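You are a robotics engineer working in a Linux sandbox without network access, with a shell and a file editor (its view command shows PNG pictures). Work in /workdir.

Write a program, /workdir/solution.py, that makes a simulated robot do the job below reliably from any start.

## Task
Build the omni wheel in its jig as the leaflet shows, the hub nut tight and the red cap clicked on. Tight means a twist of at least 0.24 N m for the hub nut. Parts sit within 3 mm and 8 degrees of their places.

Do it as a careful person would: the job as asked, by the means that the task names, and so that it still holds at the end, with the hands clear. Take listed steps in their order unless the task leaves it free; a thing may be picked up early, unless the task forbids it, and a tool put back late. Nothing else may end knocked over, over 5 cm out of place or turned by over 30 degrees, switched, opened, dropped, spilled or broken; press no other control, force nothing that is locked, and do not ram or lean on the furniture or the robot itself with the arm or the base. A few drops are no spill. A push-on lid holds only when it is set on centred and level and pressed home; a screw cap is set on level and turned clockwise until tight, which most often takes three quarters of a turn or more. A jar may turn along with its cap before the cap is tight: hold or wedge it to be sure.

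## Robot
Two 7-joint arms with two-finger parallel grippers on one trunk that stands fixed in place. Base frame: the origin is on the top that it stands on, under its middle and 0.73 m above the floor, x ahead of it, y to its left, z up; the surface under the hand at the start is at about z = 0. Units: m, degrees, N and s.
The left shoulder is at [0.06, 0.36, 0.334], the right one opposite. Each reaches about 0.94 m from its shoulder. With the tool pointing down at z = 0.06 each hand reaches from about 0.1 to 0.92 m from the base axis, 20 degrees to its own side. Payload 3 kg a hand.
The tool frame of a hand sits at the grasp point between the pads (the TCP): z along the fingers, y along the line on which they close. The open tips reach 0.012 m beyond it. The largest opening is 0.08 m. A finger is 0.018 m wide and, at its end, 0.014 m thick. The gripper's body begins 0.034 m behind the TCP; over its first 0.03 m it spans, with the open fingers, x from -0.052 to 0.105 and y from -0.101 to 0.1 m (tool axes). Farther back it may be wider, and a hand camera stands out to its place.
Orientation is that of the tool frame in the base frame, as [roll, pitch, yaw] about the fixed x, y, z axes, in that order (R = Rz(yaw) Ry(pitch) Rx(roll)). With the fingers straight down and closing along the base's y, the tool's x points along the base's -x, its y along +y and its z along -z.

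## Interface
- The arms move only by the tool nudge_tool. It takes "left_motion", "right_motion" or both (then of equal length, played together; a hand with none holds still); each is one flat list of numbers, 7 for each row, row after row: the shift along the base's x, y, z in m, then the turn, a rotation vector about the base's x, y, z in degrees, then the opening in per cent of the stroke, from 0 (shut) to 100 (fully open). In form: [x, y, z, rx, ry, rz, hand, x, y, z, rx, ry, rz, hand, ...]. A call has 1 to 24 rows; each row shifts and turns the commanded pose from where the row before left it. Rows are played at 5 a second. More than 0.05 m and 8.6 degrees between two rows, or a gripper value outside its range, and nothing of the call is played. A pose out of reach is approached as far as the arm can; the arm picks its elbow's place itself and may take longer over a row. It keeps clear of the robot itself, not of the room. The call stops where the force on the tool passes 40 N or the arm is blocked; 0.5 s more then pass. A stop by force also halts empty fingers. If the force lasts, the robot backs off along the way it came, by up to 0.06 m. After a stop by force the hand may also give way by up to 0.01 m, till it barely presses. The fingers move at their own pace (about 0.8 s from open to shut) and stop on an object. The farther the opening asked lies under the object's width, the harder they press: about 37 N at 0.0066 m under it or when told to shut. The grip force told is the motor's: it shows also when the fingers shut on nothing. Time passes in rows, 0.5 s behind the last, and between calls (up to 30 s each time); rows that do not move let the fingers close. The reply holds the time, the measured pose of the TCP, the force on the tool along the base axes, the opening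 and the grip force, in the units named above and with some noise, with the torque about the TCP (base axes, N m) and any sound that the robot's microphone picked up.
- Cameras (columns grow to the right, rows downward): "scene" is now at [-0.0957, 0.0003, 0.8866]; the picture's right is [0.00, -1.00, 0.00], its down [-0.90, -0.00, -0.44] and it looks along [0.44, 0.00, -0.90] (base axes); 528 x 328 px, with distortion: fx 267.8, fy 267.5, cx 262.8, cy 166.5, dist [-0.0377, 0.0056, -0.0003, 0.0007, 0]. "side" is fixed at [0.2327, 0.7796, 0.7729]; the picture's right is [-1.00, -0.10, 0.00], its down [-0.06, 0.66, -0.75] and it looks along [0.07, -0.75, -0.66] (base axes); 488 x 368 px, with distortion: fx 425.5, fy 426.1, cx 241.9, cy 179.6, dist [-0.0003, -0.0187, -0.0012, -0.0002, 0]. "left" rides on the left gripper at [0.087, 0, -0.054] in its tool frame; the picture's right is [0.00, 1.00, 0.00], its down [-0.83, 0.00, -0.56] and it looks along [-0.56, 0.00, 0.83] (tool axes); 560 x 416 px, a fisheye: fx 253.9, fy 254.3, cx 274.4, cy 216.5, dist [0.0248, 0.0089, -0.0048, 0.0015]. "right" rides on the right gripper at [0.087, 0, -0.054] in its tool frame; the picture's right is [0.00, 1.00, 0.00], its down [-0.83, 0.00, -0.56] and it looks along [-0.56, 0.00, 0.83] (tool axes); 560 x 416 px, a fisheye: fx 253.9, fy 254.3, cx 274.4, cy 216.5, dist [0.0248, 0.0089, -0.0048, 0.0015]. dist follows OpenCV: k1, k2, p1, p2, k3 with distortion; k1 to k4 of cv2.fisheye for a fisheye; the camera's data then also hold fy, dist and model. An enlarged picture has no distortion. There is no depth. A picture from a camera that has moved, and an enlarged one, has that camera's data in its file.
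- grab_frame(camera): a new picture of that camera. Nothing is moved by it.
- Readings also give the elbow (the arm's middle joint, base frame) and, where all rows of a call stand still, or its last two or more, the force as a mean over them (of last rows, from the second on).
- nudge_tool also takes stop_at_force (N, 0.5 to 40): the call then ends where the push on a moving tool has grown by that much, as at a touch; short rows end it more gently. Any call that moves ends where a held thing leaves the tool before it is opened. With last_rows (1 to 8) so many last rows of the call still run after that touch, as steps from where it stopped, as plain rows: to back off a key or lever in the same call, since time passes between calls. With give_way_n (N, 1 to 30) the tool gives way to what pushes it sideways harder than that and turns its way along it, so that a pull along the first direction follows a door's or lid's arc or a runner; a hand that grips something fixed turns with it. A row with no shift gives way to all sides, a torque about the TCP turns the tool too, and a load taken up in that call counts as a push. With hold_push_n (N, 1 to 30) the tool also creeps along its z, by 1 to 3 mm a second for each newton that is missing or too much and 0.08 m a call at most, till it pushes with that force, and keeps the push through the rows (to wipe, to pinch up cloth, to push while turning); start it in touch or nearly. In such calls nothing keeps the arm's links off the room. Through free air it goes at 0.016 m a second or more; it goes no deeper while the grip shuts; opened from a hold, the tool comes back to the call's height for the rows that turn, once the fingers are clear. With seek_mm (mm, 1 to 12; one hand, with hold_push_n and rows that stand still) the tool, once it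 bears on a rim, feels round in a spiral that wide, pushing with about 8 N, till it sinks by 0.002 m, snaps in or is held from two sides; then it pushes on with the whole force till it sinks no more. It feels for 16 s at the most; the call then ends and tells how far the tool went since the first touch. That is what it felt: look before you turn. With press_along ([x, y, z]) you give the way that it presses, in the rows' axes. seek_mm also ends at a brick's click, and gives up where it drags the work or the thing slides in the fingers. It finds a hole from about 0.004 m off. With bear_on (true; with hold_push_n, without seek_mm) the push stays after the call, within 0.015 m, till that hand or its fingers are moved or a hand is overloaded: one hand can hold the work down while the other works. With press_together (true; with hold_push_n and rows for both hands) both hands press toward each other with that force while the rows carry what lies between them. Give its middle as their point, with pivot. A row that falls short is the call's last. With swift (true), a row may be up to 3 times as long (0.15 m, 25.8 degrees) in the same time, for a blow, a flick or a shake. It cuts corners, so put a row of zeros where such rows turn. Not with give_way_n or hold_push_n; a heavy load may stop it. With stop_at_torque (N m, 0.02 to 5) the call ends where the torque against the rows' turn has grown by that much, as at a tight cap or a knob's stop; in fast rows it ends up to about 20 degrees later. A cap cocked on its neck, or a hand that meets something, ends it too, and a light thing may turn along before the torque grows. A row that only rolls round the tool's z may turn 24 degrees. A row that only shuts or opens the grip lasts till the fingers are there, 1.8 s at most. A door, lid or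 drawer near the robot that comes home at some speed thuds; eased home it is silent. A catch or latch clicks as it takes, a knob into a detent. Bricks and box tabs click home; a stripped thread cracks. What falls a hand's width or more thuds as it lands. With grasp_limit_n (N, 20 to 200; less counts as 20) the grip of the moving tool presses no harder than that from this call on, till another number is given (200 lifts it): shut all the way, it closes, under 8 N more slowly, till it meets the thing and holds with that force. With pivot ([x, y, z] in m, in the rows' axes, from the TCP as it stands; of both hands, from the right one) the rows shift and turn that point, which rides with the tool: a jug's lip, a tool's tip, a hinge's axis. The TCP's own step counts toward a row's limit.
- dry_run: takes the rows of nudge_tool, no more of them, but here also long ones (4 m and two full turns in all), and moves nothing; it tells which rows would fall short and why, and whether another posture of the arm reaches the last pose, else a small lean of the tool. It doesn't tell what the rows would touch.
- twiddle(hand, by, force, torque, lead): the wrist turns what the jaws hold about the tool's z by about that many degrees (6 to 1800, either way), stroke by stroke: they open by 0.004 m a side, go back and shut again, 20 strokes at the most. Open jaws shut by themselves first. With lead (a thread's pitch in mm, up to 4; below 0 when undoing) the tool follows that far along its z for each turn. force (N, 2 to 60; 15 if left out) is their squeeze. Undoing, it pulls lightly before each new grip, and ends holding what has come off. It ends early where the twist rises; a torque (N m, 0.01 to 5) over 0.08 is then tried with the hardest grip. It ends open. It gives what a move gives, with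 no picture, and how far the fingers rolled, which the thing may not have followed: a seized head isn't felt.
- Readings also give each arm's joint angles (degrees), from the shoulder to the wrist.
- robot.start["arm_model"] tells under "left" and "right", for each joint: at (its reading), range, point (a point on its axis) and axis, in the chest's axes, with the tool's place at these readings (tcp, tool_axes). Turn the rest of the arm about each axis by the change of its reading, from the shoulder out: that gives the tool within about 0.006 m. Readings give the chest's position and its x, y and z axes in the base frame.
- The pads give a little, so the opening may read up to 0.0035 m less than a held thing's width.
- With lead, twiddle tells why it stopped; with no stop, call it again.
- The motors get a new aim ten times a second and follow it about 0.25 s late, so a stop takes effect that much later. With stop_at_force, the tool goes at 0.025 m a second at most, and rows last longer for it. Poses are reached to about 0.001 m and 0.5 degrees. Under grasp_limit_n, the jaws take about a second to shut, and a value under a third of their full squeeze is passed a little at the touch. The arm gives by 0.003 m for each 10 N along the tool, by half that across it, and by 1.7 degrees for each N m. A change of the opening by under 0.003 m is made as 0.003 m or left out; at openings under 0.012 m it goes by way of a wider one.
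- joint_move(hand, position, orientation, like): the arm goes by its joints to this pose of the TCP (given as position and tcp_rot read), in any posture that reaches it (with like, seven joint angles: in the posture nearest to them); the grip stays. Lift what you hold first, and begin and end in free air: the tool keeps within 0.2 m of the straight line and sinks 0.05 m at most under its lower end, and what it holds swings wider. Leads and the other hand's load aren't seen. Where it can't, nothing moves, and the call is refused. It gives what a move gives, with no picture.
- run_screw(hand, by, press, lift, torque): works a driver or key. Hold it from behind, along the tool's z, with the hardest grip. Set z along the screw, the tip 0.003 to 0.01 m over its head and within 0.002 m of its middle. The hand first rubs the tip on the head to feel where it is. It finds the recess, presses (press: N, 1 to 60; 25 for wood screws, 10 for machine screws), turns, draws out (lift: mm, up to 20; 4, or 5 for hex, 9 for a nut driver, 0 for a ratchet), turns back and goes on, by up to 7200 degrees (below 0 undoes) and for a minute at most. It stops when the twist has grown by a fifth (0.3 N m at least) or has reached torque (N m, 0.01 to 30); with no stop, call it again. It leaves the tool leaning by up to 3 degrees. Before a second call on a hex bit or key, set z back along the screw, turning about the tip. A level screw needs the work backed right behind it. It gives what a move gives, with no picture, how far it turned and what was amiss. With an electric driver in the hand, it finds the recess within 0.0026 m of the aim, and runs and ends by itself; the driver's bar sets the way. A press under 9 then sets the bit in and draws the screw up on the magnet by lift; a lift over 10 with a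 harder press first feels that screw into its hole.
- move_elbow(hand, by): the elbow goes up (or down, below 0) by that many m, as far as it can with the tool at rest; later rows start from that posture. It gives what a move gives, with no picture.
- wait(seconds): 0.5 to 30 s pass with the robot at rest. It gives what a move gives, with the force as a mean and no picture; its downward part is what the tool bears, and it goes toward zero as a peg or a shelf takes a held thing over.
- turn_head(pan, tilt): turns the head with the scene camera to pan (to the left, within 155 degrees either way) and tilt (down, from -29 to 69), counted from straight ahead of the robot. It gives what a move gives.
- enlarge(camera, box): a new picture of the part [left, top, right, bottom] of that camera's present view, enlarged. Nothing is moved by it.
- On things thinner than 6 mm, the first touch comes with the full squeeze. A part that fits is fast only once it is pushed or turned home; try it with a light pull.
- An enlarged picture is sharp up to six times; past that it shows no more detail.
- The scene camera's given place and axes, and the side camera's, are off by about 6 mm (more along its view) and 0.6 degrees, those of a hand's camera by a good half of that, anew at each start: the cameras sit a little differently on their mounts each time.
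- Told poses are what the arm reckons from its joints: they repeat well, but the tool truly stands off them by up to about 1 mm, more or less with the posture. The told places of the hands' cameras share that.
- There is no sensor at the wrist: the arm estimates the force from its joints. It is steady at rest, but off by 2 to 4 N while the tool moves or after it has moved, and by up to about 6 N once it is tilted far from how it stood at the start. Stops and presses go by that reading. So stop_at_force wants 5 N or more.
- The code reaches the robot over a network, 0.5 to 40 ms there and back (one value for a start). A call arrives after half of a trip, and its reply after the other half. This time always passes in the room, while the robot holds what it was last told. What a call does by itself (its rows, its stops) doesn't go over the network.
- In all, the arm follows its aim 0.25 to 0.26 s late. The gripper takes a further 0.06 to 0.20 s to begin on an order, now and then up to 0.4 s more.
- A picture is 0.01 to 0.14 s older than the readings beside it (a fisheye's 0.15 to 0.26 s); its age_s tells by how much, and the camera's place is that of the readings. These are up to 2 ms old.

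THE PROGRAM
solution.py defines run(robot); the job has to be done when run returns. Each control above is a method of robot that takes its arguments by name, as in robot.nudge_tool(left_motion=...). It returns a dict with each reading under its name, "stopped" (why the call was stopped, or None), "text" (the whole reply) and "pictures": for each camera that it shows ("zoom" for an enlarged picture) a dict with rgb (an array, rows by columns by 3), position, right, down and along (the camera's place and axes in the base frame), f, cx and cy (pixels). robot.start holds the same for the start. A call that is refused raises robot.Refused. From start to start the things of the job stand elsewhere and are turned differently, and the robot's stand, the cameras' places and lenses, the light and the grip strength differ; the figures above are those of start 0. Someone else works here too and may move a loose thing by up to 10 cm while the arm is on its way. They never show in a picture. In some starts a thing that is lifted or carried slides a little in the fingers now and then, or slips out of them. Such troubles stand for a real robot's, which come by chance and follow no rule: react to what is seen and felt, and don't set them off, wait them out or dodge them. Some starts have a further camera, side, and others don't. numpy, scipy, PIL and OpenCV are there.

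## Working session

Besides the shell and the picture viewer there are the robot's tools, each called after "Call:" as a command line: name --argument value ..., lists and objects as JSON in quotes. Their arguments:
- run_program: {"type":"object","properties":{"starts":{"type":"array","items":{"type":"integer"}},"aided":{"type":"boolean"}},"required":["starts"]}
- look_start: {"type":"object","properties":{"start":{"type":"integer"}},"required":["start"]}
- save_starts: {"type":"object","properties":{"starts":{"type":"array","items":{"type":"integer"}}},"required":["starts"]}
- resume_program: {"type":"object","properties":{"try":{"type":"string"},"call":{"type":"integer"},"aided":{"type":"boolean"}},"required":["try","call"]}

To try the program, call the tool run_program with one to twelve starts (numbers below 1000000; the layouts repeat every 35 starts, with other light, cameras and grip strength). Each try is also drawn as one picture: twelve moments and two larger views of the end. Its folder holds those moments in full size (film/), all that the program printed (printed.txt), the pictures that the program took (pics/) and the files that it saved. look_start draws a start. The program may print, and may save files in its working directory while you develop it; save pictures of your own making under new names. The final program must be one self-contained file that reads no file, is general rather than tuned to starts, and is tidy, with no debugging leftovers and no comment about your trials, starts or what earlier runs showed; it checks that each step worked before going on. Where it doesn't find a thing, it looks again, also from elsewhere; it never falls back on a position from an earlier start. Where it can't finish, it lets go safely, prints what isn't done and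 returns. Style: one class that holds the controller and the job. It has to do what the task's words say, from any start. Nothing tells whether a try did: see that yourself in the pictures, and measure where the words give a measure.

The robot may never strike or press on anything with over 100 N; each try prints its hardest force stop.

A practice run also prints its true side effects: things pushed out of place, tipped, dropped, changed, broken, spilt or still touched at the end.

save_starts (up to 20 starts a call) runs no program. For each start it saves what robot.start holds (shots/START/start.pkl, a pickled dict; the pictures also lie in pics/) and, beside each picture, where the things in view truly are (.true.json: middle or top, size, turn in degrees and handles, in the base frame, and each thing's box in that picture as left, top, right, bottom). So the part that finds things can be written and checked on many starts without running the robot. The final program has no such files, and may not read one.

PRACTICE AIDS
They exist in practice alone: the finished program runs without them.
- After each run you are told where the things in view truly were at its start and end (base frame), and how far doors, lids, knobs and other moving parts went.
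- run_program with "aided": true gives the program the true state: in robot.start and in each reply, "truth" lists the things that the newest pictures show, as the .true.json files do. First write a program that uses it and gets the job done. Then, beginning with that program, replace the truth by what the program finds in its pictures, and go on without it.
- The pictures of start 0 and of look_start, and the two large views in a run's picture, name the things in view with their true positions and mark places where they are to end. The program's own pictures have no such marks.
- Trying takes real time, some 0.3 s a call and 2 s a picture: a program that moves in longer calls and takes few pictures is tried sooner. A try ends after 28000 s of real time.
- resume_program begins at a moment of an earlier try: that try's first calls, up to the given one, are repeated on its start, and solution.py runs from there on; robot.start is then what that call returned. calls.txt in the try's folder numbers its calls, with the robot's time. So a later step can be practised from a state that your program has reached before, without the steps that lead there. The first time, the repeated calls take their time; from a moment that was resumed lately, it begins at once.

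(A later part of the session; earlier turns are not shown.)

View /workdir/runs/037_start285/film.png

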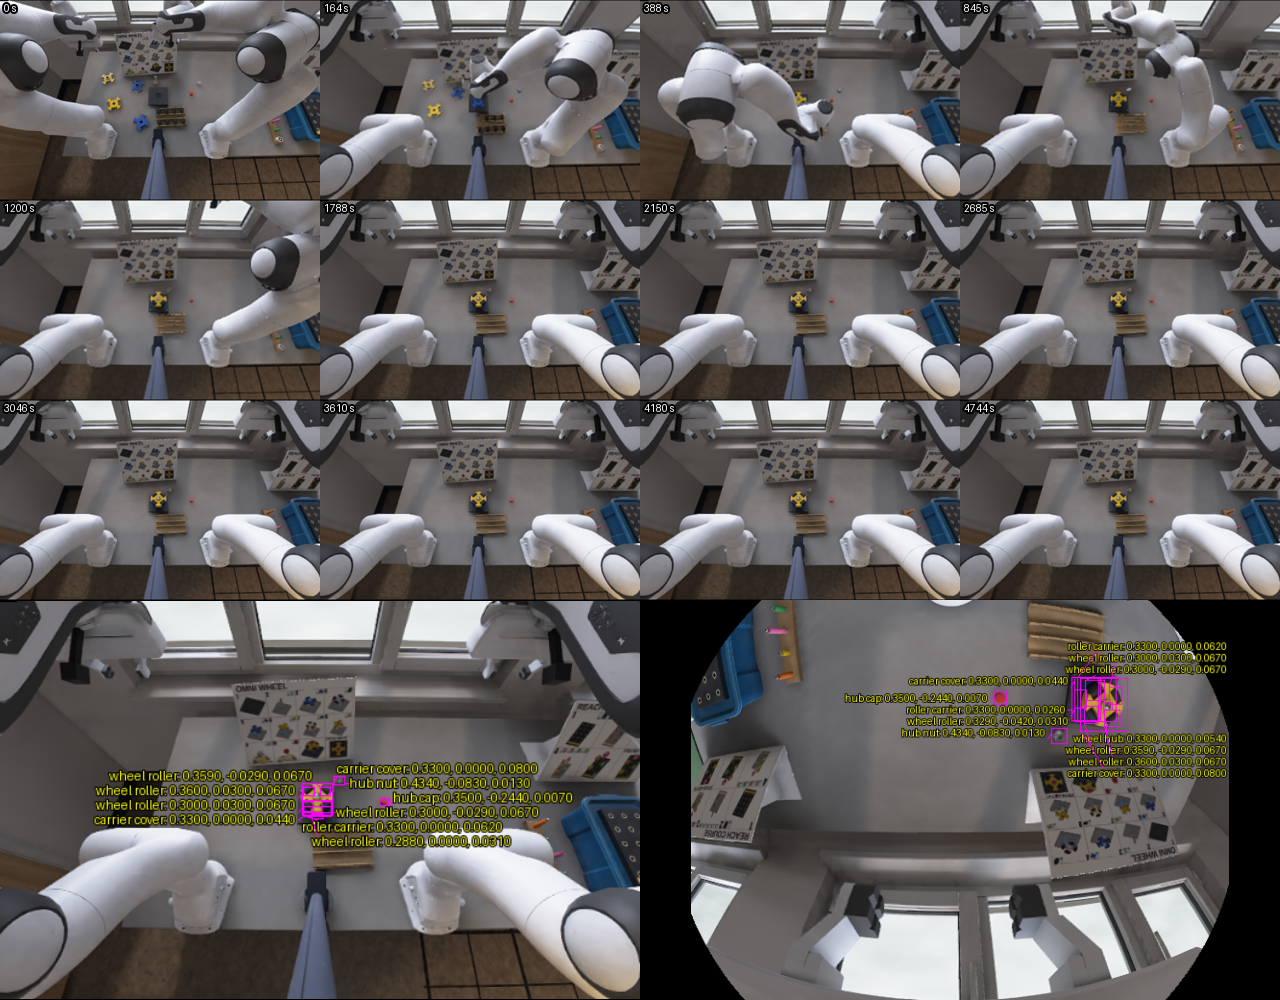

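View /workdir/runs/037_start289/film.png

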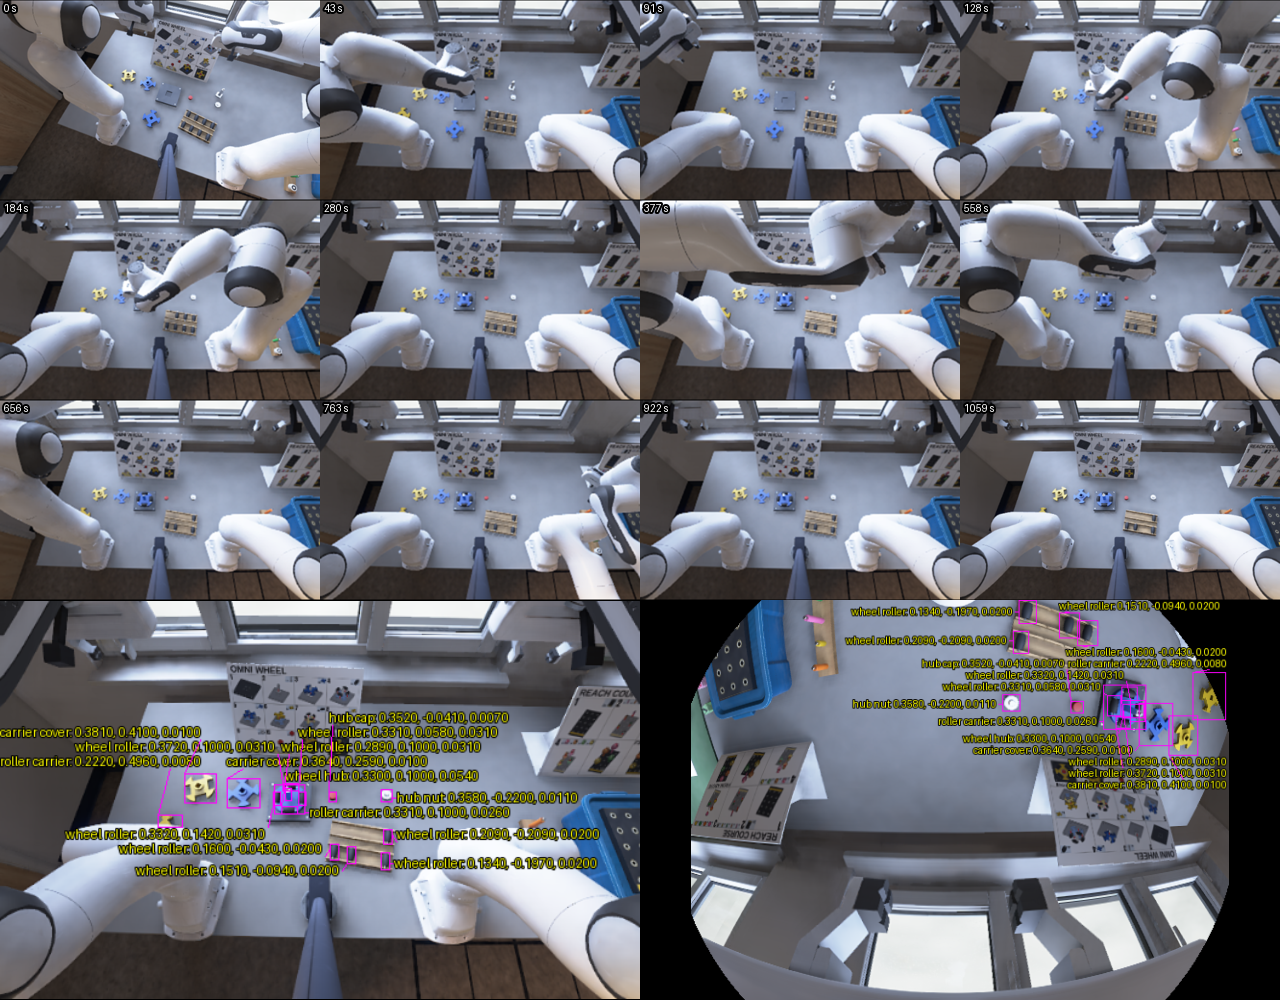

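```bash
cd /workdir && sed -n 258,470p src/f_job.py
```

```text
        for place in (tool, raised(tool, lift)):
            choice = postures(hand, place)
            choice = choice[awkwardness(choice) < 9]
            if not len(choice):
                return None
            clear = self.clearance(hand, choice, gap, near)
            cost = awkwardness(choice) + 2 * (np.maximum(0, 1 - clear / (15 * MM)) ** 2).sum(1)
            ends.append((choice, np.where((clear > (-14 * MM, 0)).all(1), cost, np.inf)))
        (low, low_cost), (high, high_cost) = ends
        change = np.abs(low[:, None] - high).max(2)
        cost = (low_cost[:, None] + high_cost) / 2 + (change / 35) ** 3 + np.abs(high - self.joints(hand)).sum(1) / 500
        best = np.unravel_index(cost.argmin(), cost.shape)
        return Record(hand=hand, tool=tool, joints=high[best[1]], cost=cost[best]) if cost[best] < 15 else None

    def best_way(self, hand, part, place, grip, lift, near):
        """The best way for a hand to a grip on a part that is at a place, or None."""
        return cheapest([self.reach(hand, likeness @ grip.pose, lift, grip.opening, near)
                         for likeness in likenesses(part.shape, place)])

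    def way_to_seat(self, hand, part, grip, step):
        seat = raised(self.things[step.base].pose @ step.seat, part.let_go)
        near = [thing.name for thing in self.known() if thing.fixed]
        return self.best_way(hand, part, seat, grip, part.hover - part.let_go, near)

    def touching(self, part, place):
        """The names of a part and of the things that it touches at a place."""
        return [part.name] + [thing.name for thing in self.known() if thing.name != "leaflet" and
                              thing.shape.distance(carry(inverse(thing.pose) @ place, part.shape.points)).min() < MM]

    def way_to_part(self, hand, part, grip):
        way = self.best_way(hand, part, part.pose, grip, HOVER, self.touching(part, part.pose))
        if way:
            way.part, way.grip = part, grip
            way.cost += grip.cost
        return way

    # -------------------------------------------------------------- looking

    def view(self, hand):
        arm = self.arms[hand]
        return make_view(arm.lens, twisted(self.tool(hand) @ arm.mount, arm.twist))

    def enlarge(self, camera, box):
        self.settle()
        data = self.robot.enlarge(camera=camera, box=box.tolist())["pictures"]["zoom"]
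        if camera == "scene":
            return make_picture(data, self.scene_error @ told_camera(data))
        picture = make_picture(data, twisted(told_camera(data), self.arms[camera].twist))
        picture.tool = told_camera(data) @ inverse(self.arms[camera].mount)
        return picture

    def blockers(self, hand, name):
        """What may stand between a hand's camera and a thing."""
        tool, load = self.tool(hand), self.arms[hand].load
        others = [(thing.shape, thing.pose) for thing in self.known()
                  if thing.name != name and apart(thing.pose, tool) < 0.13]
        if load is not None and load.part.name != name:
            others.append((load.part.shape, tool @ load.pose))
        return others + [(fingers_shape(self.gap(hand)), tool)]

    def measure(self, hand, thing, prior, span, sigma):
        """Fits a thing in a close-up of the place where it should be."""
        shape, telling = self.shape_of(thing), np.r_[np.ones(4), thing.name not in ROLLERS, thing.shape.period > 0]
        box = box_round(self.view(hand), carry(prior, shape.points), 4 * MM + span[:3].max())
        if box is None:
            raise RuntimeError(f"the {hand} camera does not face the {thing.name}")
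        picture = self.enlarge(hand, box)
        others = self.blockers(hand, thing.name)
        seen = max((fit(picture, shape, prior, share * span * telling, sigma * telling, others)
                    for share in (0, 0.3, 1)), key=lambda seen: seen.score)
        seen.picture = picture
        self.log("   see", thing.name, seen.pose, "off", twist_between(prior, seen.pose) / spread(*[1] * 6), "score", seen.score, "cover", seen.cover)  #DBG
        self.sketch(picture, shape, seen.pose, self.blockers(hand, thing.name), thing.name)  #DBG
        import pickle; pickle.dump(dict(name=thing.name, hand=hand, lens=picture.lens, camera=picture.camera, tool=picture.tool, prior=prior, span=span, sigma=sigma, pose=seen.pose, score=seen.score, gap=self.gap(hand), time=self.state["time"], poses={t.name: t.pose for t in self.known()}, slots=[t.name for t in self.things.values() if t.slot is not None], load=self.arms[hand].load and (self.arms[hand].load.part.name, self.arms[hand].load.pose)), open("m%03d.pkl" % self.count, "wb"))  #DBG
        return seen

    def shape_of(self, thing):
        """What is to be seen of a thing: the rack comes with its rollers."""
        if thing.name != "rack":
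            return thing.shape
        rollers = [(part.shape, part.slot) for part in self.things.values() if part.slot is not None]
        return joined([(thing.shape, pose())] + rollers, thing.shape.period)

    def put(self, thing, place):
        """Notes where a thing is; the rollers in the rack go with it."""
        thing.pose = place if thing.pose is None else nearest_likeness(thing.shape, place, thing.pose)
        for part in self.things.values():
            if thing.name == "rack" and part.slot is not None:
                part.pose = thing.pose @ part.slot

    def plan_view(self, camera, view, low, high, tiles, pitch):
        """A plan of the table between two corners, from enlarged tiles of a camera's view."""
        x, y = np.meshgrid(*np.linspace(low, high, 25).T)
        box = box_round(view, np.stack([x.ravel(), y.ravel(), 0 * x.ravel()], 1), 0.01)
        plan = make_plan([self.enlarge(camera, tile) for tile in tiles_of(box, tiles)],
                         low - 0.05, high + (0.25, 0.1), pitch)
        for hand in HANDS:
            column = np.array([(0, -0.36, 0.03), (0.06, -0.36, 0.03), (0.06, -0.36, 0.12), (0.06, -0.36, 0.22)])
            for centre in np.vstack([column * MIRROR[hand], forward(hand, self.joints(hand))[1]]):
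                rule_out(plan, centre + 0.06 * np.vstack([np.eye(3), -np.eye(3)]))
        rule_out(plan, np.array(list(itertools.product((-0.1, 0.06), (-0.03, 0.03), (0, 0.12)))))
        return plan

    def identify(self, plan, wanted, low, high):
        """Looks for things in a plan view, one after the other; tells which of them remain in doubt."""
        for thing in self.known():
            if thing.name not in wanted and thing.belief > thing.least:
                rule_out(plan, carry(thing.pose, thing.shape.points))
        for thing in (self.things[name] for name in wanted):
            shape = self.shape_of(thing)
            hits = [seen for rest in thing.rests[:None if thing.astray or thing.misses else 1]
                    for seen in hunt(plan, shape, rest, low, high, 6)
                    if (not thing.colours or colour_at(plan, shape, seen.pose) in thing.colours)
                    and sum(apart(seen.pose, miss) < 0.02 for miss in thing.misses) < 2]
            self.log("      hits", thing.name, *["%.2f%s(%.0f %.0f %.0f)" % (s.score, colour_at(plan, shape, s.pose)[0], *(s.pose[:2, 3] / MM), yaw_of(s.pose)) for s in sorted(hits, key=lambda s: -s.score)[:3]])  #DBG
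            best = max(hits, key=lambda seen: seen.score, default=None)
            if best and best.score > min(thing.least, thing.belief):
                self.put(thing, best.pose)
                thing.belief = best.score
                if best.score > thing.least:
                    rule_out(plan, carry(thing.pose, shape.points))
        cv2.imwrite("plan_%d.jpg" % self.state["time"], np.clip(plan.lens["rgb"][:, :, ::-1] * (0.8 + 0.5 * plan.open[..., None]), 0, 255).astype(np.uint8))  #DBG
        return [name for name in wanted if self.things[name].belief <= self.things[name].least]

    def survey(self, wanted):
        """Looks over the whole table with the head's camera; tells what remains in doubt."""
        self.park()
        self.act("turn_head", pan=0, tilt=64)
        self.settle()
        data = self.robot.grab_frame(camera="scene")["pictures"]["scene"]
        view = make_view(data, self.scene_error @ told_camera(data))
        plan = self.plan_view("scene", view, TABLE_LOW, TABLE_HIGH, 3, 1.25 * MM)
        return self.identify(plan, wanted, TABLE_LOW, TABLE_HIGH)

    def look_round(self, wanted):
        """Looks with the hands' cameras where the arms' columns hide the table from the head."""
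        for hand in HANDS:
            y = -0.52 * MIRROR[hand][1]
            way = wanted and self.reach(hand, pose(0.36, y, 0.32, 180) @ DOWN)
            if way and self.travel(way):
                low, high = np.array([-0.08, y - 0.2]), np.array([0.5, y + 0.2])
                wanted = self.identify(self.plan_view(hand, self.view(hand), low, high, 2, MM), wanted, low, high)
        return wanted

    def look_near(self, thing, points):
        """Looks down round points of the table with a hand's camera till a thing is seen; tells whether it is."""
        for point in map(np.array, points):
            cameras = [pose(*point, 0.3, yaw) @ DOWN @ pose(pitch=-20) for yaw in range(0, 360, 45)]
            way = cheapest([self.reach(hand, camera @ pose(*-self.arms[hand].mount[:3, 3]))
                            for hand in HANDS for camera in cameras])
            if way and self.travel(way):
                plan = self.plan_view(way.hand, self.view(way.hand), point - 0.16, point + 0.16, 2, MM)
                if not self.identify(plan, [thing.name], point - 0.15, point + 0.15):
                    return True
        return False

    def search_again(self, thing):
        """Looks for a thing that is not where it was: near by if it fell, then for all the loose
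        things anew, and at last all over the table from close up."""
        thing.belief, thing.pose = NO_BELIEF, None
        last_place = [miss[:2, 3] for miss in thing.misses[:1]]
        if thing.astray and self.look_near(thing, last_place):
            return
        wanted = [other.name for other in self.things.values() if not other.fixed and other.slot is None]
        wanted.sort(key=lambda name: name != thing.name or len(thing.misses) < 3)
        if thing.name in self.survey(wanted) and self.look_round([thing.name]):
            self.look_near(thing, last_place + TABLE_GRID)
        if thing.pose is None:
            raise RuntimeError(f"the {thing.name} is nowhere to be seen")

    def calibrate(self, hand):
        """Finds how a hand's camera sits on its mount by looking at the jig from all sides;
        returns the jig's pose."""
        arm, jig = self.arms[hand], self.things["jig"]
        away = unit((jig.pose[:3, 3] - SHOULDER * MIRROR[hand])[:2])
        for shift in (0, 0.04, 0.08):
            over = pose(*(jig.pose[:2, 3] + shift * away), 0.14, yaw_of(jig.pose))
            ways = [self.reach(hand, over @ pose(yaw=yaw) @ DOWN) for yaw in range(0, 360, 45)]
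            ways = sorted((way for way in ways if way and way.cost < 6), key=lambda way: way.joints[6])
            if len(ways) >= 4:
                break
        sightings, guess = [], jig.pose
        for k in sorted({round(share * (len(ways) - 1)) for share in np.linspace(0, 1, 4) if ways}):
            if not self.travel(ways[k]):
                continue
            doubt = 14 if sightings else 28
            seen = self.measure(hand, jig, guess, spread(doubt, doubt, 18, 0, 0, 3), spread(20, 20, 12, 0.6, 0.6, 3))
            if seen.score > 0.4:
                sightings.append((seen.picture.camera, inverse(seen.picture.camera) @ seen.pose, seen.information))
                guess = pose(*seen.pose[:2, 3], 0, yaw_of(seen.pose))
        if len(sightings) < 2:
            raise RuntimeError("the jig was not seen from near by")
        arm.twist, place, agreeing = solve_mount(sightings, guess)
        if agreeing < 2:
            raise RuntimeError(f"the {hand} camera's views of the jig do not agree")
        self.log("calibrated", hand, arm.twist / spread(*[1] * 6), place)  #DBG
        return place

    def take_stock(self):
        """Finds all the things, and sets the head's camera right by what the hands see of the jig."""
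        self.survey([name for name in self.things if name not in ROLLERS])
        for thing in (self.things["leaflet"], self.things["jig"]):
            if thing.belief <= thing.least:
                self.search_again(thing)
            thing.fixed = True
        for hand in HANDS:
            correction = self.calibrate(hand) @ inverse(self.things["jig"].pose)
            self.scene_error = correction @ self.scene_error
            for thing in self.known():
                thing.pose = correction @ thing.pose
        self.look_round([thing.name for thing in self.things.values()
                         if thing.belief <= thing.least and thing.slot is None and not thing.fixed])
        points = np.vstack([carry(thing.pose, thing.shape.points) for thing in self.known()]
```

```bash
cd /workdir && sed -n 470,664p src/f_job.py
```

```text
        points = np.vstack([carry(thing.pose, thing.shape.points) for thing in self.known()]
                           + [(0.06, -0.45, 0), (0.06, 0.45, 0)])
        self.table = cv2.convexHull(points[points[:, 2] < 0.03, :2].astype(np.float32))

    # -------------------------------------------------------------- picking

    def ways_for(self, step, parts):
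        """The ways to parts for a step: with grips that lead on to the seat, or else with movers."""
        ways = []
        for hand, grip in itertools.product(HANDS, parts[0].grips):
            onward = self.way_to_seat(hand, parts[0], grip, step)
            for way in filter(None, [self.way_to_part(hand, part, grip) for part in parts if onward]):
                way.cost, way.is_final = way.cost + onward.cost, True
                ways.append(way)
        if least_cost(ways) > 7:
            for hand, part, grip in itertools.product(HANDS, parts, parts[0].movers):
                if way := self.way_to_part(hand, part, grip):
                    way.cost, way.is_final = way.cost + 5 + 2 * part.moves, False
                    ways.append(way)
        return ways

    def choose(self, step):
        """The best way to a part for this step, or None if a guess at its place has to be dropped."""
        parts = [self.things[name] for name in step.parts if not self.things[name].fixed]
        parts = [part for part in parts if part.astray] or parts
        for part in parts:
            if part.pose is None:
                self.search_again(part if part.slot is None else self.things["rack"])
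        ways = self.ways_for(step, parts)
        if least_cost(ways) > 7.5 and self.rack_may_move and all(part.slot is not None for part in parts):
            self.shift_rack(step, parts)
            ways = self.ways_for(step, parts)
        for way in sorted(ways, key=lambda way: way.cost):
            if way.is_final or self.way_to_free_place(way.hand, way.part, way.grip):
                return way
        if parts[0].slot is not None or parts[0].belief > parts[0].least:
            raise RuntimeError(f"no hand reaches the {parts[0].name}")
        parts[0].misses, parts[0].pose = parts[0].misses + [parts[0].pose] * 2, None
        return None

    def best_shift(self, step, rollers):
        """The small shift of the rack, if any, after which its rollers are easiest to reach."""
        rack = self.things["rack"]
        start, rim = rack.pose, carry(rack.pose, rack.shape.points * (1, 1, 0.2))
        others = [thing for thing in self.known() if thing is not rack and thing.slot is None]
        options = []
        for shift in RACK_SHIFT * spin(2, np.arange(0, 360, 30))[..., 0]:
            swept = np.vstack([rim + share * shift for share in (0.4, 0.7, 1)])
            if room_at(swept, others).min() > 4 * MM and from_trunk(swept).min() > from_trunk(rim).min(initial=0.01):
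                self.put(rack, pose(*shift) @ start)
                cost = sum(least_cost(self.ways_for(step, [roller])) for roller in rollers)
                options.append(Record(shift=pose(*shift), cost=cost))
        self.put(rack, start)
        return cheapest(options).shift if options else None

    def shift_rack(self, step, rollers):
        """Takes the rack by its inner rails and draws it a little aside, once at the most."""
        rack = self.things["rack"]
        for _ in range(4):
            ways = [self.way_to_part(hand, rack, grip) for hand in HANDS for grip in rack.movers]
            shift, way = self.best_shift(step, rollers), cheapest(ways)
            self.log("shift rack", shift, way and way.cost)  #DBG
            if shift is None or way is None:
                return
            if self.grasp(way) is not None:
                held = inverse(self.tool(way.hand)) @ rack.pose
                self.glide(way.hand, shift @ self.arms[way.hand].aim, 4 * MM, stop_at_force=15)
                self.put(rack, self.tool(way.hand) @ held)
                self.rack_may_move, self.barred = False, []
                self.set_fingers(way.hand, way.grip.opening)
                self.rise(way.hand, HOVER)
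                return

    def measure_at_rest(self, hand, thing, prior, across, turn):
        """Measures a thing that may be so many millimetres and degrees off its place on the table.
        One that has fallen may be farther off, and may lie aslant on something."""
        span, sigma = (across, 0, 0, turn), (max(across, 4), 0.5, 0.1, max(turn, 4))
        if thing.astray:
            span, sigma = (max(across, 10), 5, 12, turn + 4), (max(across, 10), 3, 10, turn + 4)
        return self.measure(hand, thing, prior, table_spread(prior, *span), table_spread(prior, *sigma))

    def spot(self, hand, part):
        """Measures a part from above, after the rack if it lies there; tells whether it is there."""
        doubt = 12, 8
        for thing in ([] if part.slot is None else [self.things["rack"]]) + [part]:
            seen = self.measure_at_rest(hand, thing, thing.pose, *doubt)
            if seen.score < 0.45:
                thing.misses.append(thing.pose)
                if len(thing.misses) > 1:
                    thing.slot = None
                if thing.slot is None:
                    self.search_again(thing)
                else:
                    thing.astray = True
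                return False
            self.put(thing, seen.pose)
            thing.belief, doubt = 1.0, (2, 2)
        return True

    def grasp(self, way):
        """Shuts the fingers on a thing; returns its pose, or None if they are not on it."""
        hand, part, grip = way.hand, way.part, way.grip
        self.log("pick", part.name, hand, way.tool, way.joints, way.cost)  #DBG
        if not self.travel(way):
            return None
        self.set_fingers(hand, grip.opening)
        if not self.spot(hand, part):
            return None
        place = nearest_likeness(part.shape, part.pose, way.tool @ inverse(grip.pose))
        tool = place @ grip.pose
        if not self.reach(hand, tool, HOVER, grip.opening, self.touching(part, place)):
            return None
        self.glide(hand, raised(tool, HOVER))
        if not (self.can_glide(hand, tool) and self.glide(hand, tool, stop_at_force=9)):
            self.barred.append((hand, tool))
            self.glide(hand, raised(tool, HOVER))
            return None
        seen = self.measure_at_rest(hand, part, place, 4, 4)
        if seen.score > 0.4:
            centred = seen.pose @ grip.pose
            centred[2, 3] = centred[2, 3] if part.astray else tool[2, 3]
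            if not is_within(centred, self.tool(hand), spread(1, 0.7, 3, 4, 4, 1.5)):
                self.glide(hand, centred, stop_at_force=9)
            self.set_fingers(hand, 0)
            self.log("   gap", self.gap(hand) / MM, self.state[hand + "_gripper_force"])  #DBG
            if -4.5 * MM < self.gap(hand) - grip.width < 2.5 * MM:
                return place
            self.set_fingers(hand, grip.opening)
        self.glide(hand, raised(tool, HOVER))
        return None

    def pick(self, way):
        """Takes a part from the table; tells whether it is in the hand."""
        hand, part, place = way.hand, way.part, self.grasp(way)
        if place is not None:
            self.arms[hand].load = Record(part=part, grip=way.grip, pose=inverse(way.grip.pose), gap=self.gap(hand),
                                          origin=place, slot=part.slot)
            part.pose, part.slot, part.astray, part.misses = None, None, False, []
            self.rise(hand, 10 * MM, 3 * MM)
            self.rise(hand, HOVER - 10 * MM)
            self.test_drop(hand, part)  #DBG
        return self.check_load(hand)

    def test_drop(self, hand, part):  #DBG
        key = part.name.split()[0] if part.name in ROLLERS else part.name  #DBG
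        if self.drops.get(key, 0) > 0 and self.check_load(hand):  #DBG
            self.drops[key] -= 1; arm = self.arms[hand]  #DBG
            rng = np.random.default_rng(int(self.tool(hand)[0, 3] * 1e5)); side = rng.uniform(-1, 1, 2) * self.drops.get("sway", 0) * MM  #DBG
            if key == "hub": self.glide(hand, raised(arm.aim, -0.03) @ pose(pitch=self.drops.get("tilt", 0) * rng.choice([-1, 1])))  #DBG
            rows = [[*side, 0, 0, 0, 0, 100 * arm.load.grip.opening / STROKE]] * 3 + [[*-side, 0, 0, 0, 0, 100 * arm.load.grip.opening / STROKE]] * 3  #DBG
            self.act("nudge_tool", **{hand + "_motion": np.ravel(rows).tolist()}); self.rise(hand, 0.04 * (key == "hub")); self.set_fingers(hand, 0); self.act("wait", seconds=1)  #DBG
            self.log("TEST DROP", part.name)  #DBG

    def check_load(self, hand):
        """Tells whether the hand still holds a part; if that fell, notes where it should have landed."""
        arm, load = self.arms[hand], self.arms[hand].load
        if load is not None and self.gap(hand) < load.gap - 6 * MM:
            self.log("LOST", arm.load.part.name, self.tool(hand)); cv2.imwrite("lost_%d_%s.jpg" % (self.state["time"], arm.load.part.name.replace(" ", "_")), self.robot.grab_frame(camera=hand)["pictures"][hand]["rgb"][:, :, ::-1])  #DBG
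            part, place = load.part, self.tool(hand) @ load.pose
            is_back = apart(place, load.origin) < 0.015
            part.pose, part.slot = (load.origin, load.slot) if is_back else (self.landing(part, place), None)
            part.astray, arm.load = True, None
        return arm.load is not None

    def landing(self, part, place):
        """Where a part comes to rest, on the table or on another thing, if it sinks from a place."""
        lowest = pose(*place[:2, 3], 0, yaw_of(place)) @ part.rests[0]
        for height in np.arange(0.12, 0, -2 * MM):
            if len(self.touching(part, raised(lowest, height))) > 1:
                return raised(lowest, height)
        return lowest

    def free_places(self, part, near):
        """Where a part may be laid, the best first, as poses and slots: the rack's empty slots for a
        roller, and places among the things on the table where it would lie clear of all."""
        for slot in SLOTS * (part.name in ROLLERS):
            if not any(thing.slot is slot for thing in self.things.values()):
                yield self.things["rack"].pose @ slot, slot
        x, y = np.meshgrid(np.arange(0.16, 0.62, 0.02), np.arange(-0.5, 0.51, 0.02))
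        spots = np.stack([x.ravel(), y.ravel(), 0 * x.ravel()], 1)
        room = room_at(spots, [thing for thing in self.known() if thing is not part])
        elbow_room = np.minimum(from_trunk(spots), room_at(spots, [self.things["leaflet"]]))
        radii = [np.hypot(*carry(rest, part.shape.points)[:, :2].T).max() for rest in part.rests]
        merit = np.minimum(room, elbow_room - 0.05).clip(max=radii[0] + 0.05)
        order = np.argsort(0.08 * np.linalg.norm(spots - near, axis=1) - merit)
        for k, (rest, radius) in itertools.product(np.r_[order[::2], order[1::2]], zip(part.rests, radii)):
            if min(room[k], elbow_room[k]) - 0.008 > radius < cv2.pointPolygonTest(self.table, spots[k, :2], True):
                for yaw in (0, 45) if is_upright(rest) else self.random.uniform(0, 360, 2):
                    yield pose(*spots[k, :2], 0, yaw) @ rest, None

    def way_to_free_place(self, hand, part, held_by):
        """A way to lay a part where it can be taken with a proper grip, or else stood up; None if there is none."""
        ways, origin = [], self.tool(hand) if part.pose is None else part.pose
        onward = np.array([least_cost([self.way_to_seat(other, part, grip, self.to_do[0]) for grip in part.grips])
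                           for other in HANDS])
```

```bash
cd /workdir && cat src/c_vision.py | sed -n 20,265p; cat src/e_parts.py
```

```text
    xx, yy, xy = ((a * b).sum(2) for a, b in ((gx, gx), (gy, gy), (gx, gy)))
    angle, grid = np.arctan2(2 * xy, xx - yy) / 2, np.indices(xx.shape, np.float32)[::-1]
    uphill = np.array([np.cos(angle), np.sin(angle)])
    crest = np.all([xx + yy >= cv2.remap(xx + yy, *(grid + sign * uphill), cv2.INTER_LINEAR) for sign in (1, -1)], 0)
    xx, yy, xy = (cv2.GaussianBlur(one, (0, 0), 1.0) for one in (xx, yy, xy))
    scale = crest / (xx + yy + (2 * picture.grain) ** 2)
    picture.maps = [(255 * np.clip(((yy - xx) * np.cos(a) + 2 * xy * np.sin(a)) * scale, 0, 1) ** 2).astype(np.uint8)
                    for a in np.arange(8) * np.pi / 4]
    return picture


def widened(maps, radius):
    brush = cv2.getStructuringElement(cv2.MORPH_ELLIPSE, (2 * int(radius) + 1,) * 2)
    return [cv2.dilate(one, brush) for one in maps]


def map_for(runs):
    """The edge map that each direction in a picture belongs to."""
    return np.rint(np.arctan2(-runs[:, 1], runs[:, 0]) * 8 / np.pi).astype(int) % 8


def project(view, points):
    local = carry(inverse(view.camera), points)
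    x, y, z = local[..., 0], local[..., 1], local[..., 2]
    model, k = view.lens.get("model"), view.lens.get("dist")
    if model == "fisheye":
        r = np.hypot(x, y) + 1e-12
        t = np.arctan2(r, z)
        scale = t * (1 + t**2 * (k[0] + t**2 * (k[1] + t**2 * (k[2] + t**2 * k[3])))) / r
        x, y, seen = x * scale, y * scale, t < 1.08
    else:
        seen = z > 0.3 * np.hypot(x, y)
        x, y = x / np.where(seen, z, 1), y / np.where(seen, z, 1)
        if model == "radial":
            r2 = x * x + y * y
            scale = 1 + r2 * (k[0] + r2 * (k[1] + r2 * k[4]))
            x, y = (x * scale + 2 * k[2] * x * y + k[3] * (r2 + 2 * x * x),
                    y * scale + 2 * k[3] * x * y + k[2] * (r2 + 2 * y * y))
    f = view.lens["f"]
    pixels = np.stack([f * x + view.lens["cx"], view.lens.get("fy", f) * y + view.lens["cy"]], -1)
    return np.where(seen[..., None], pixels, -1e4)


def shows(view, pixels, border=3):
    return ((pixels > border) & (pixels < view.size - 1 - border)).all(-1)


def sample(picture, pixels):
    """The colours at a two-dimensional array of pixels."""
    return cv2.remap(picture.smooth, pixels.astype(np.float32), None, cv2.INTER_CUBIC,
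                     borderMode=cv2.BORDER_REPLICATE)


def edges_in(picture, shape, place, others=()):
    """The shape's visible edges in the picture: their pixels and directions, how they move with a
    twist of the shape, and the share of them that the other things leave to be seen."""
    eye = picture.camera[:3, 3]
    local, along = outline(shape, carry(inverse(place), eye))
    points = carry(place, local)
    pixels = project(picture, points)
    keep = shows(picture, pixels)
    for other, its_place in others:
        keep &= ~hidden_by(other, carry(inverse(its_place), points), carry(inverse(its_place), eye))
    local, along, points, pixels = local[keep], along[keep], points[keep], pixels[keep]
    flow = np.stack([project(picture, points + 1e-5 * axis) - pixels for axis in place[:3, :3].T], -1) / 1e-5
    tangent = unit(np.einsum("nij,nj->ni", flow, along))
    motion = np.concatenate([flow, np.cross(local[:, None], flow)], 2)
    return pixels, tangent, motion, keep.sum() / max(len(keep), 1)


def colour_steps(picture, pixels, normal, reach):
    """The colour steps along each normal, shading apart: offsets, and strengths from 0 (no step) to 1."""
    offsets = np.arange(-reach - 1.5, reach + 1.6, 0.5)
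    tangent = np.stack([normal[:, 1], -normal[:, 0]], 1)
    across = pixels[:, None] + offsets[:, None] * normal[:, None]
    profile = sum(sample(picture, across + k * tangent[:, None]) for k in (-3, -1.5, 0, 1.5, 3)) / 5
    rise = profile[:, 2:] - profile[:, :-2]
    slope = np.linalg.norm(rise - np.median(rise, axis=1, keepdims=True), axis=-1)
    before, here, after = slope[:, :-2], slope[:, 1:-1], slope[:, 2:]
    peak = (here > before) & (here >= after) & shows(picture, across[:, 2:-2])
    fine = np.where(peak, 0.25 * (after - before) / np.maximum(2 * here - before - after, 1e-6), 0)
    return offsets[2:-2] + fine, peak * here**2 / (here**2 + (3 * picture.grain) ** 2)


def search(picture, shape, place, span, others):
    """The best pose on a grid of twists within the span, from coarse to fine."""
    pixels, tangent, motion, _ = edges_in(picture, shape, place, others)
    free = np.flatnonzero(span)
    if len(pixels) < 10 or not len(free):
        return place
    sway = np.sqrt((motion[..., free] ** 2).sum(1).mean(0)) * span[free]
    pitch = max(2.0, (np.prod(2 * np.maximum(sway, 2)) / 12000) ** (1 / len(free)))
    counts = np.ceil(sway / pitch).astype(int)
    grid = np.stack(np.meshgrid(*[np.linspace(-s, s, 2 * n + 1) for s, n in zip(span[free], counts)]), -1)
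    grid = grid.reshape(-1, len(free))
    play = np.abs(motion) @ span
    low, high = np.clip([(pixels - play).min(0), (pixels + play).max(0) + 1], 0, picture.size - 1).astype(int)
    window = [one[low[1]:high[1] + 1, low[0]:high[0] + 1] for one in picture.maps]
    maps = np.array([cv2.GaussianBlur(one, (0, 0), pitch / 2) for one in widened(window, pitch / 2)])
    ways, support = map_for(tangent), []
    for twists in np.array_split(grid, len(grid) // 200 + 1):
        u, v = (np.clip(np.rint(pixels[:, k] + twists @ motion[:, k, free].T), low[k], high[k]).astype(int) - low[k]
                for k in (0, 1))
        support.extend(maps[ways, v, u].sum(1))
    place = twisted(place, grid[np.argmax(support)] @ np.eye(6)[free])
    return search(picture, shape, place, span * 0.4, others) if sway.max() > 15 else place


def fit(picture, shape, prior, span, sigma=None, others=()):
    """Searches the span round the prior pose, then refines by robust least squares; sigma tells
    how far the pose may leave the prior. The score is the share of the visible edges that the
    picture bears out."""
    place = search(picture, shape, prior, span, others)
    firmness = 1 / np.maximum(span if sigma is None else sigma, 1e-6) ** 2
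    for widths in ((2.5, 2.0, 1.5), (1.3, 1.0, 0.8, 0.8)):
        pixels, tangent, motion, cover = edges_in(picture, shape, place, others)
        if len(pixels) < 10:
            return Record(pose=prior, information=np.zeros((6, 6)), score=0.0, cover=0.0)
        normal = np.stack([-tangent[:, 1], tangent[:, 0]], 1)
        jacobian = np.einsum("ni,nij->nj", normal, motion)
        offsets, strength = colour_steps(picture, pixels, normal, 3 * np.ceil(widths[0]))
        twist, rows = np.zeros(6), np.arange(len(pixels))
        for width in widths:
            weight = strength * np.exp(-0.5 * ((offsets - (jacobian @ twist)[:, None]) / width) ** 2)
            best = weight.argmax(1)
            weighted = jacobian.T * weight[rows, best] / 4
            information = weighted @ jacobian
            twist = np.linalg.solve(information + np.diag(firmness),
                                    weighted @ offsets[rows, best] + firmness * twist_between(place, prior))
        place = twisted(place, twist)
    return Record(pose=place, information=information, score=weight[rows, best].mean(), cover=cover)


def colour_at(picture, shape, place):
    """The name of the colour that the picture shows within the shape, judged against the table's."""
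    inner = shape.middle + (shape.points - shape.middle) * (0.7, 0.7, 1)
    own = np.median(sample(picture, project(picture, carry(place, inner))[None])[0], 0)
    red, green, blue = np.log((own.clip(0) + 4) / (picture.usual + 4))
    hues = {"black" if green < -0.5 else "grey": (0, 0), "blue": (-0.25, 0.4), "yellow": (0.1, -0.4), "red": (0.7, 0)}
    return min(hues, key=lambda name: np.hypot(hues[name][0] - red + green, hues[name][1] - blue + green))


def make_plan(pictures, low, high, pitch):
    """One picture of the table between two corners, as if taken straight down from the same place."""
    eye = pictures[0].camera[:3, 3]
    x, y = np.meshgrid(np.arange(low[0], high[0], pitch), np.arange(high[1], low[1], -pitch))
    ground = np.stack([x, y, 0 * x], -1)
    total, weights = np.zeros(ground.shape, np.float32), np.zeros(x.shape, np.float32)
    for picture in pictures:
        pixels = project(picture, ground).astype(np.float32)
        weight = np.clip(np.minimum(pixels, picture.size - 1 - pixels).min(-1), 0, 20).astype(np.float32)
        total += weight[..., None] * cv2.remap(picture.lens["rgb"], pixels, None, cv2.INTER_LINEAR)
        weights += weight
    lens = {"rgb": total / np.maximum(weights, 1e-6)[..., None], "f": eye[2] / pitch,
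            "cx": (eye[0] - low[0]) / pitch, "cy": (high[1] - eye[1]) / pitch}
    plan = make_picture(lens, frame(eye, spin(0, 180)), float(np.median([picture.grain for picture in pictures])))
    plan.open = cv2.erode((weights > 0).astype(np.uint8), np.ones((9, 9), np.uint8))
    plan.maps, plan.usual = [one * plan.open for one in plan.maps], np.median(plan.smooth[plan.open > 0], 0)
    return plan


def rule_out(plan, points):
    """Marks what the hull of these points hides as no place to look for things."""
    points = points[points[:, 2] < 0.85 * plan.camera[2, 3]]
    pixels = project(plan, points)
    pixels = pixels[pixels[:, 0] > -1e4]
    if len(pixels) > 2:
        cv2.fillConvexPoly(plan.open, cv2.convexHull(pixels.astype(np.int32)), 0)


def hunt(plan, shape, rest, low, high, count):
    """The likeliest poses of a shape in a plan view, between two corners; rest is its pose
    before it is turned about z and shifted."""
    eye, pitch = plan.camera[:3, 3], plan.camera[2, 3] / plan.lens["f"]
    slack = np.clip(shape.radius / 20, 1.6 * pitch, 8 * MM)
    maps = np.array(widened(plan.maps, round(slack / pitch) + 1), np.int16)
    maps -= np.roll(maps, 4, axis=0) // 2
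    sweep = np.linalg.norm((shape.points @ rest[:3, :3].T)[:, :2], axis=1).max()
    period = shape.period if is_upright(rest) else 360
    yaws = np.linspace(0, period, int(period * DEG * sweep / (2 * slack)) + 1, endpoint=False)
    xs, ys = (np.arange(a, b, 1.5 * slack) for a, b in zip(low, high))
    fewest = 0.4 * min(160, len(shape.edges))
    scores = np.zeros((len(yaws), len(ys), len(xs)), np.float32)
    blocks = [np.array_split(np.arange(len(v)), int(np.ptp(v) / (0.35 * eye[2])) + 1) for v in (ys, xs)]
    for (k, yaw), rows, columns in itertools.product(enumerate(yaws), *blocks):
        turned, middle = pose(yaw=yaw) @ rest, np.array([xs[columns].mean(), ys[rows].mean(), 0])
        own_eye = carry(inverse(turned), eye - middle)
        if shape.front is not None and shape.front @ unit(own_eye) < 0.05:
            continue
        points, along = outline(shape, own_eye, 160)
        points, along = carry(turned, points), along @ turned[:3, :3].T
        ways = map_for(project(plan, middle + points + MM * along) - project(plan, middle + points))
        zoom = plan.lens["f"] / np.maximum(eye[2] - points[:, 2:], 0.05)
        u = np.rint(plan.lens["cx"] + zoom * (xs[columns] + points[:, :1] - eye[0])).astype(int)
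        v = np.rint(plan.lens["cy"] - zoom * (ys[rows] + points[:, 1:2] - eye[1])).astype(int)
        u, v = np.clip(u, 0, plan.size[0] - 1), np.clip(v, 0, plan.size[1] - 1)
        total = sum(maps[way][np.ix_(b, a)].astype(np.float32) for way, a, b in zip(ways, u, v))
        scores[k, rows[0]:rows[-1] + 1, columns[0]:columns[-1] + 1] = total / max(len(ways), fewest) / 255
    spots = project(plan, np.stack(np.broadcast_arrays(xs, ys[:, None], rest[2, 3] + shape.middle[2]), -1))
    best = scores.max(0) * cv2.remap(plan.open, spots.astype(np.float32), None, cv2.INTER_NEAREST)
    span, found = np.array([2 * slack, 2 * slack, 0, 0, 0, 2 * slack / sweep * (period > 0)]), []
    while len(found) < count and best.max() > 0.1:
        row, column = np.unravel_index(best.argmax(), best.shape)
        place = pose(xs[column], ys[row], 0, yaws[scores[:, row, column].argmax()])
        seen = fit(plan, joined([(shape, rest)], period), place, span)
        found.append(Record(pose=seen.pose @ rest, score=(seen.score * seen.cover + best[row, column]) / 2))
        best[np.hypot(xs - xs[column], ys[:, None] - ys[row]) < min(shape.radius, 0.03)] = 0
    return sorted(found, key=lambda seen: -seen.score)


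def box_round(view, points, margin):
    """The part of a camera's view that shows these points with a margin, or None."""
    corners = np.array(list(itertools.product((-margin, margin), repeat=3)))
    pixels = project(view, (points[:, None] + corners).reshape(-1, 3))
    pixels = pixels[pixels[:, 0] > -1e4]
    if not len(pixels):
        return None
    low, high = np.clip(pixels.min(0), 0, view.size), np.clip(pixels.max(0), 0, view.size)
    return np.r_[low, high].astype(int) if (high - low).min() > 12 else None


def tiles_of(box, count):
    """Overlapping boxes that cover a box, count of them along each side."""
    size = (box[2:] - box[:2]) / count
    for corner in itertools.product(range(count), repeat=2):
        low = box[:2] + size * corner
        yield np.r_[np.maximum(low - 0.06 * size, box[:2]), np.minimum(low + 1.06 * size, box[2:])].astype(int)


def solve_mount(sightings, guess):
    """How a hand's camera is twisted on its mount and where the jig lies on the table, from
    sightings of the jig: the camera's told pose, the jig's pose in it, and the information.
    Also tells how many of the sightings agree with that."""
    weights = [np.linalg.cholesky(np.linalg.inv(np.linalg.inv(information + np.eye(6))
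                                                + np.diag(spread(0.2, 0.2, 0.2, 0.05, 0.05, 0.05) ** 2))).T
               for _, _, information in sightings]

    def errors(p):
        jig = pose(p[6], p[7], 0, p[8])
        return np.concatenate([p[:6] / spread(3, 3, 6, 0.4, 0.4, 0.4)] + [
            weight @ twist_between(twisted(camera, p[:6]) @ seen, jig)
            for weight, (camera, seen, _) in zip(weights, sightings)])

    p = least_squares(errors, np.r_[np.zeros(6), guess[:2, 3], yaw_of(guess)], x_scale="jac", loss="soft_l1").x
    print("   chi", np.abs(errors(p)[6:]).reshape(-1, 6).max(1).round(1), file=open("log.txt", "a"))  #DBG
    return p[:6], pose(p[6], p[7], 0, p[8]), (np.abs(errors(p)[6:]).reshape(-1, 6).max(1) < 5).sum()
# ------------------------------------------------------------------ the parts and how to hold them

HANDS = ("left", "right")
STROKE = 80 * MM
HOVER = 60 * MM
RACK_SHIFT = 40 * MM
TABLE_LOW, TABLE_HIGH = np.array([-0.06, -0.62]), np.array([0.85, 0.7])
TABLE_GRID = list(itertools.product((0.2, 0.45, 0.7), (0, -0.25, 0.25, -0.5, 0.5)))
LEANS = (0, -20, 20, 32, 45, 56, 64)
TIGHT, TIGHT_ENOUGH = 0.45, 0.33  # N m: the twist to give the nut, and the least to make do with
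METAL = ["grey", "black"]
NO_BELIEF = 0.3
ROLLERS = [f"roller {k + 1}" for k in range(8)]
SLOTS = [pose(x * MM, y * MM, 19.8 * MM) for y in (-38, 38) for x in (-78, -26, 26, 78)]


def make_grip(tips, width, opening, turn=0, lean=0, out=0):
    """A way to hold a part, with the fingertips at a height on it: the tool's pose in the
    part's frame, and the fingers' gap on the part and round it."""
    height = tips + 12 * np.cos(lean * DEG) + 9 * abs(np.sin(lean * DEG))
    return Record(pose=pose(yaw=turn) @ pose(out * MM, 0, height * MM) @ DOWN @ pose(pitch=lean),
                  width=width * MM, opening=opening * MM, cost=abs(lean) / 20)


def make_thing(name, shape, colours=(), least=0.55, **more):
    """Something on the table. Belief is the score of the sighting that its pose comes from; under
    least it is only a guess. Misses are places where it was looked for in vain. Rests are the
    ways in which it may lie, the proper one first."""
    return Record(name=name, shape=shape, colours=colours, least=least, belief=NO_BELIEF, misses=[], pose=None,
                  slot=None, rests=[pose()], fixed=False, astray=False, **more)


def make_part(name, shape, colours, grips, movers, tops, hover, entry,
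              let_go=0.0, slack=1.5, leeway=2.4, least=0.58, righters=()):
    """A part of the wheel. The grips are those to fit it with; the movers only fetch it from a tight
    corner, and the righters stand it up; the tops are points to press it down by. Over its seat it is
    checked at the height hover, may first touch at entry, and is freed at let_go or at most the slack
    over that; once in, it may seem off by the leeway. Moves counts how often it was laid elsewhere."""
    return make_thing(name, shape, colours, least, grips=grips, movers=[*movers, *righters], righters=righters,
                      tops=np.array(tops) * MM, hover=hover * MM, entry=entry * MM, let_go=let_go * MM,
                      slack=slack * MM, leeway=spread(leeway, leeway, leeway, 5, 5, 5), moves=0)


def make_plate(colour, kind, height):
    """A carrier or a cover whose seat is at this height on the hub. The palm has to stay over the stud."""
    thick, tips, width, opening, least = (10.5, 11.5, 32, 52, 0.72) if kind == "cover" else (15.5, 3, 58, 74, 0.66)
    return make_part(f"{colour} {kind}", plate_shape(45 * (colour == "yellow"), kind == "cover"), [colour],
                     [make_grip(tips, width, opening)],
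                     [make_grip(2, 41, 60, turn=45, lean=lean, out=48.8) for lean in LEANS],
                     list(itertools.product((-32, 32), (-32, 32), [thick])),
                     hover=137 - height, entry=80 - height, let_go=max(0.0, 49.5 - tips - height), least=least)


def make_things():
    """All the things by name, in the order in which they are best told apart."""
    things = [make_thing("leaflet", leaflet_shape(), least=0.45), make_thing("jig", jig_shape()),
              make_thing("rack", rack_shape(), movers=[make_grip(8, 36, 48, out=x) for x in (-52, 0, 52)]),
              make_plate("blue", "cover", 25.5), make_plate("yellow", "cover", 61.5),
              make_plate("blue", "carrier", 10), make_plate("yellow", "carrier", 46),
              make_part("cap", cap_shape(), ["red"], [make_grip(3, 26, 46)],
                        [make_grip(2 + max(lean - 45, 0) / 3, 26, 44, lean=lean) for lean in LEANS],
                        [(0, 0, 14)], hover=40, entry=8),
              make_part("hub", hub_shape(), METAL, [make_grip(54, 16, 44, lean=lean) for lean in (0, -20, 20, 35)],
                        [make_grip(50, 16, 40, lean=-35)]
                        + [make_grip(35, 16, 40, lean=lean, out=4 * np.sign(lean)) for lean in (-130, -98, 98, 125)],
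                        [(0, 0, 92.4)], hover=35, entry=8, slack=4.0, leeway=4.0,
                        righters=[make_grip(46, 16, 40, lean=75, out=5)]),
              make_part("nut", nut_shape(), METAL, [make_grip(2, 35, 56)],
                        [make_grip(2, 35, 52, lean=lean) for lean in LEANS]
                        + [make_grip(14, 16, 34, lean=lean) for lean in LEANS[-2:]], [(0, 0, 21)], hover=50, entry=10)]
    for name, slot in zip(ROLLERS, SLOTS):
        things.append(make_part(name, roller_shape(), ["black"],
                                [make_grip(3.5, 38.6, 48, lean=lean) for lean in LEANS],
                                [make_grip(-6, 24, 36, turn=90, lean=lean) for lean in LEANS],
                                [(0, 0, 12)], hover=80, entry=12, slack=3.0))
        things[-1].slot, things[-1].rests = slot, [pose(z=12 * MM)]
    things = {thing.name: thing for thing in things}
    things["hub"].rests.append(pose(x=-0.04, z=19.2 * MM, pitch=98.1))
    return things


def make_steps():
    """The leaflet's steps in order: the parts that may serve, the thing that takes them, and their seat on it."""
    steps = [("hub", ["hub"], "jig", pose(z=8 * MM))]
    for colour, turn, height in (("blue", 0, 10), ("yellow", 45, 46)):
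        carrier, cover = colour + " carrier", colour + " cover"
        steps.append((carrier, [carrier], "hub", pose(z=height * MM, yaw=turn)))
        steps += [(f"roller {k + 1} of the {carrier}", ROLLERS, carrier, pose(yaw=90 * k) @ pose(42 * MM, 0, 12.5 * MM))
                  for k in range(4)]
        steps.append((cover, [cover], carrier, pose(z=15.5 * MM)))
    steps += [("nut", ["nut"], "hub", pose(z=82 * MM)), ("cap", ["cap"], "nut", pose(z=13 * MM))]
    return [Record(title=title, parts=parts, base=base, seat=seat) for title, parts, base, seat in steps]


def likenesses(shape, place):
    """The poses in which a shape fills the same room."""
    return [place @ pose(yaw=yaw) for yaw in range(0, 360, shape.period or 15)]


def nearest_likeness(shape, place, other):
    if not shape.period:
        return place @ pose(yaw=yaw_of(inverse(place) @ other))
    return min(likenesses(shape, place), key=lambda T: np.linalg.norm(twist_between(T, other)[3:]))


def room_at(points, things):
    """How far points are from the nearest of some things."""
    return np.min([thing.shape.distance(carry(inverse(thing.pose), points)) for thing in things], 0)


def cheapest(ways):
    return min(filter(None, ways), key=lambda way: way.cost, default=None)


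def least_cost(ways):
    return cheapest(ways).cost if any(ways) else 30


def is_within(A, B, limits):
    return (np.abs(twist_between(A, B)) <= limits).all()
```

```bash
cd /workdir && ls runs/037_start285 runs/037_start289; ls runs/037_start285/pics | wc -l; ls runs/037_start289/pics | head -30; grep -n "twiddle\|left the\|stopp" runs/037_start285/calls.txt | cut -c1-200 | head -20; sed -n 455,475p runs/037_start285/calls.txt | cut -c1-200
```

```text
runs/037_start285:
calls.txt
film
film.png
pics
printed.txt
solution.py

runs/037_start289:
calls.txt
film
film.png
pics
printed.txt
solution.py
4160
000_left.json
000_left.png
000_right.json
000_right.png
000_scene.json
000_scene.png
000_side.json
000_side.png
008_scene.json
008_scene.png
009_zoom.json
009_zoom.png
010_zoom.json
010_zoom.png
011_zoom.json
011_zoom.png
012_zoom.json
012_zoom.png
013_zoom.json
013_zoom.png
014_zoom.json
014_zoom.png
015_zoom.json
015_zoom.png
016_zoom.json
016_zoom.png
017_zoom.json
017_zoom.png
024_zoom.json
024_zoom.png
455 537.1 s grab_frame
456 537.1 s enlarge
457 537.1 s enlarge
458 537.1 s enlarge
459 537.2 s enlarge
460 537.2 s enlarge
461 537.2 s enlarge
462 537.2 s enlarge
463 537.3 s enlarge
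464 537.3 s enlarge
465 542.0 s joint_move
466 544.2 s joint_move
467 546.4 s joint_move
468 547.4 s wait
469 547.4 s enlarge
470 547.4 s enlarge
471 547.5 s enlarge
472 547.5 s enlarge
473 550.0 s joint_move
474 552.2 s joint_move
475 554.4 s joint_move
```

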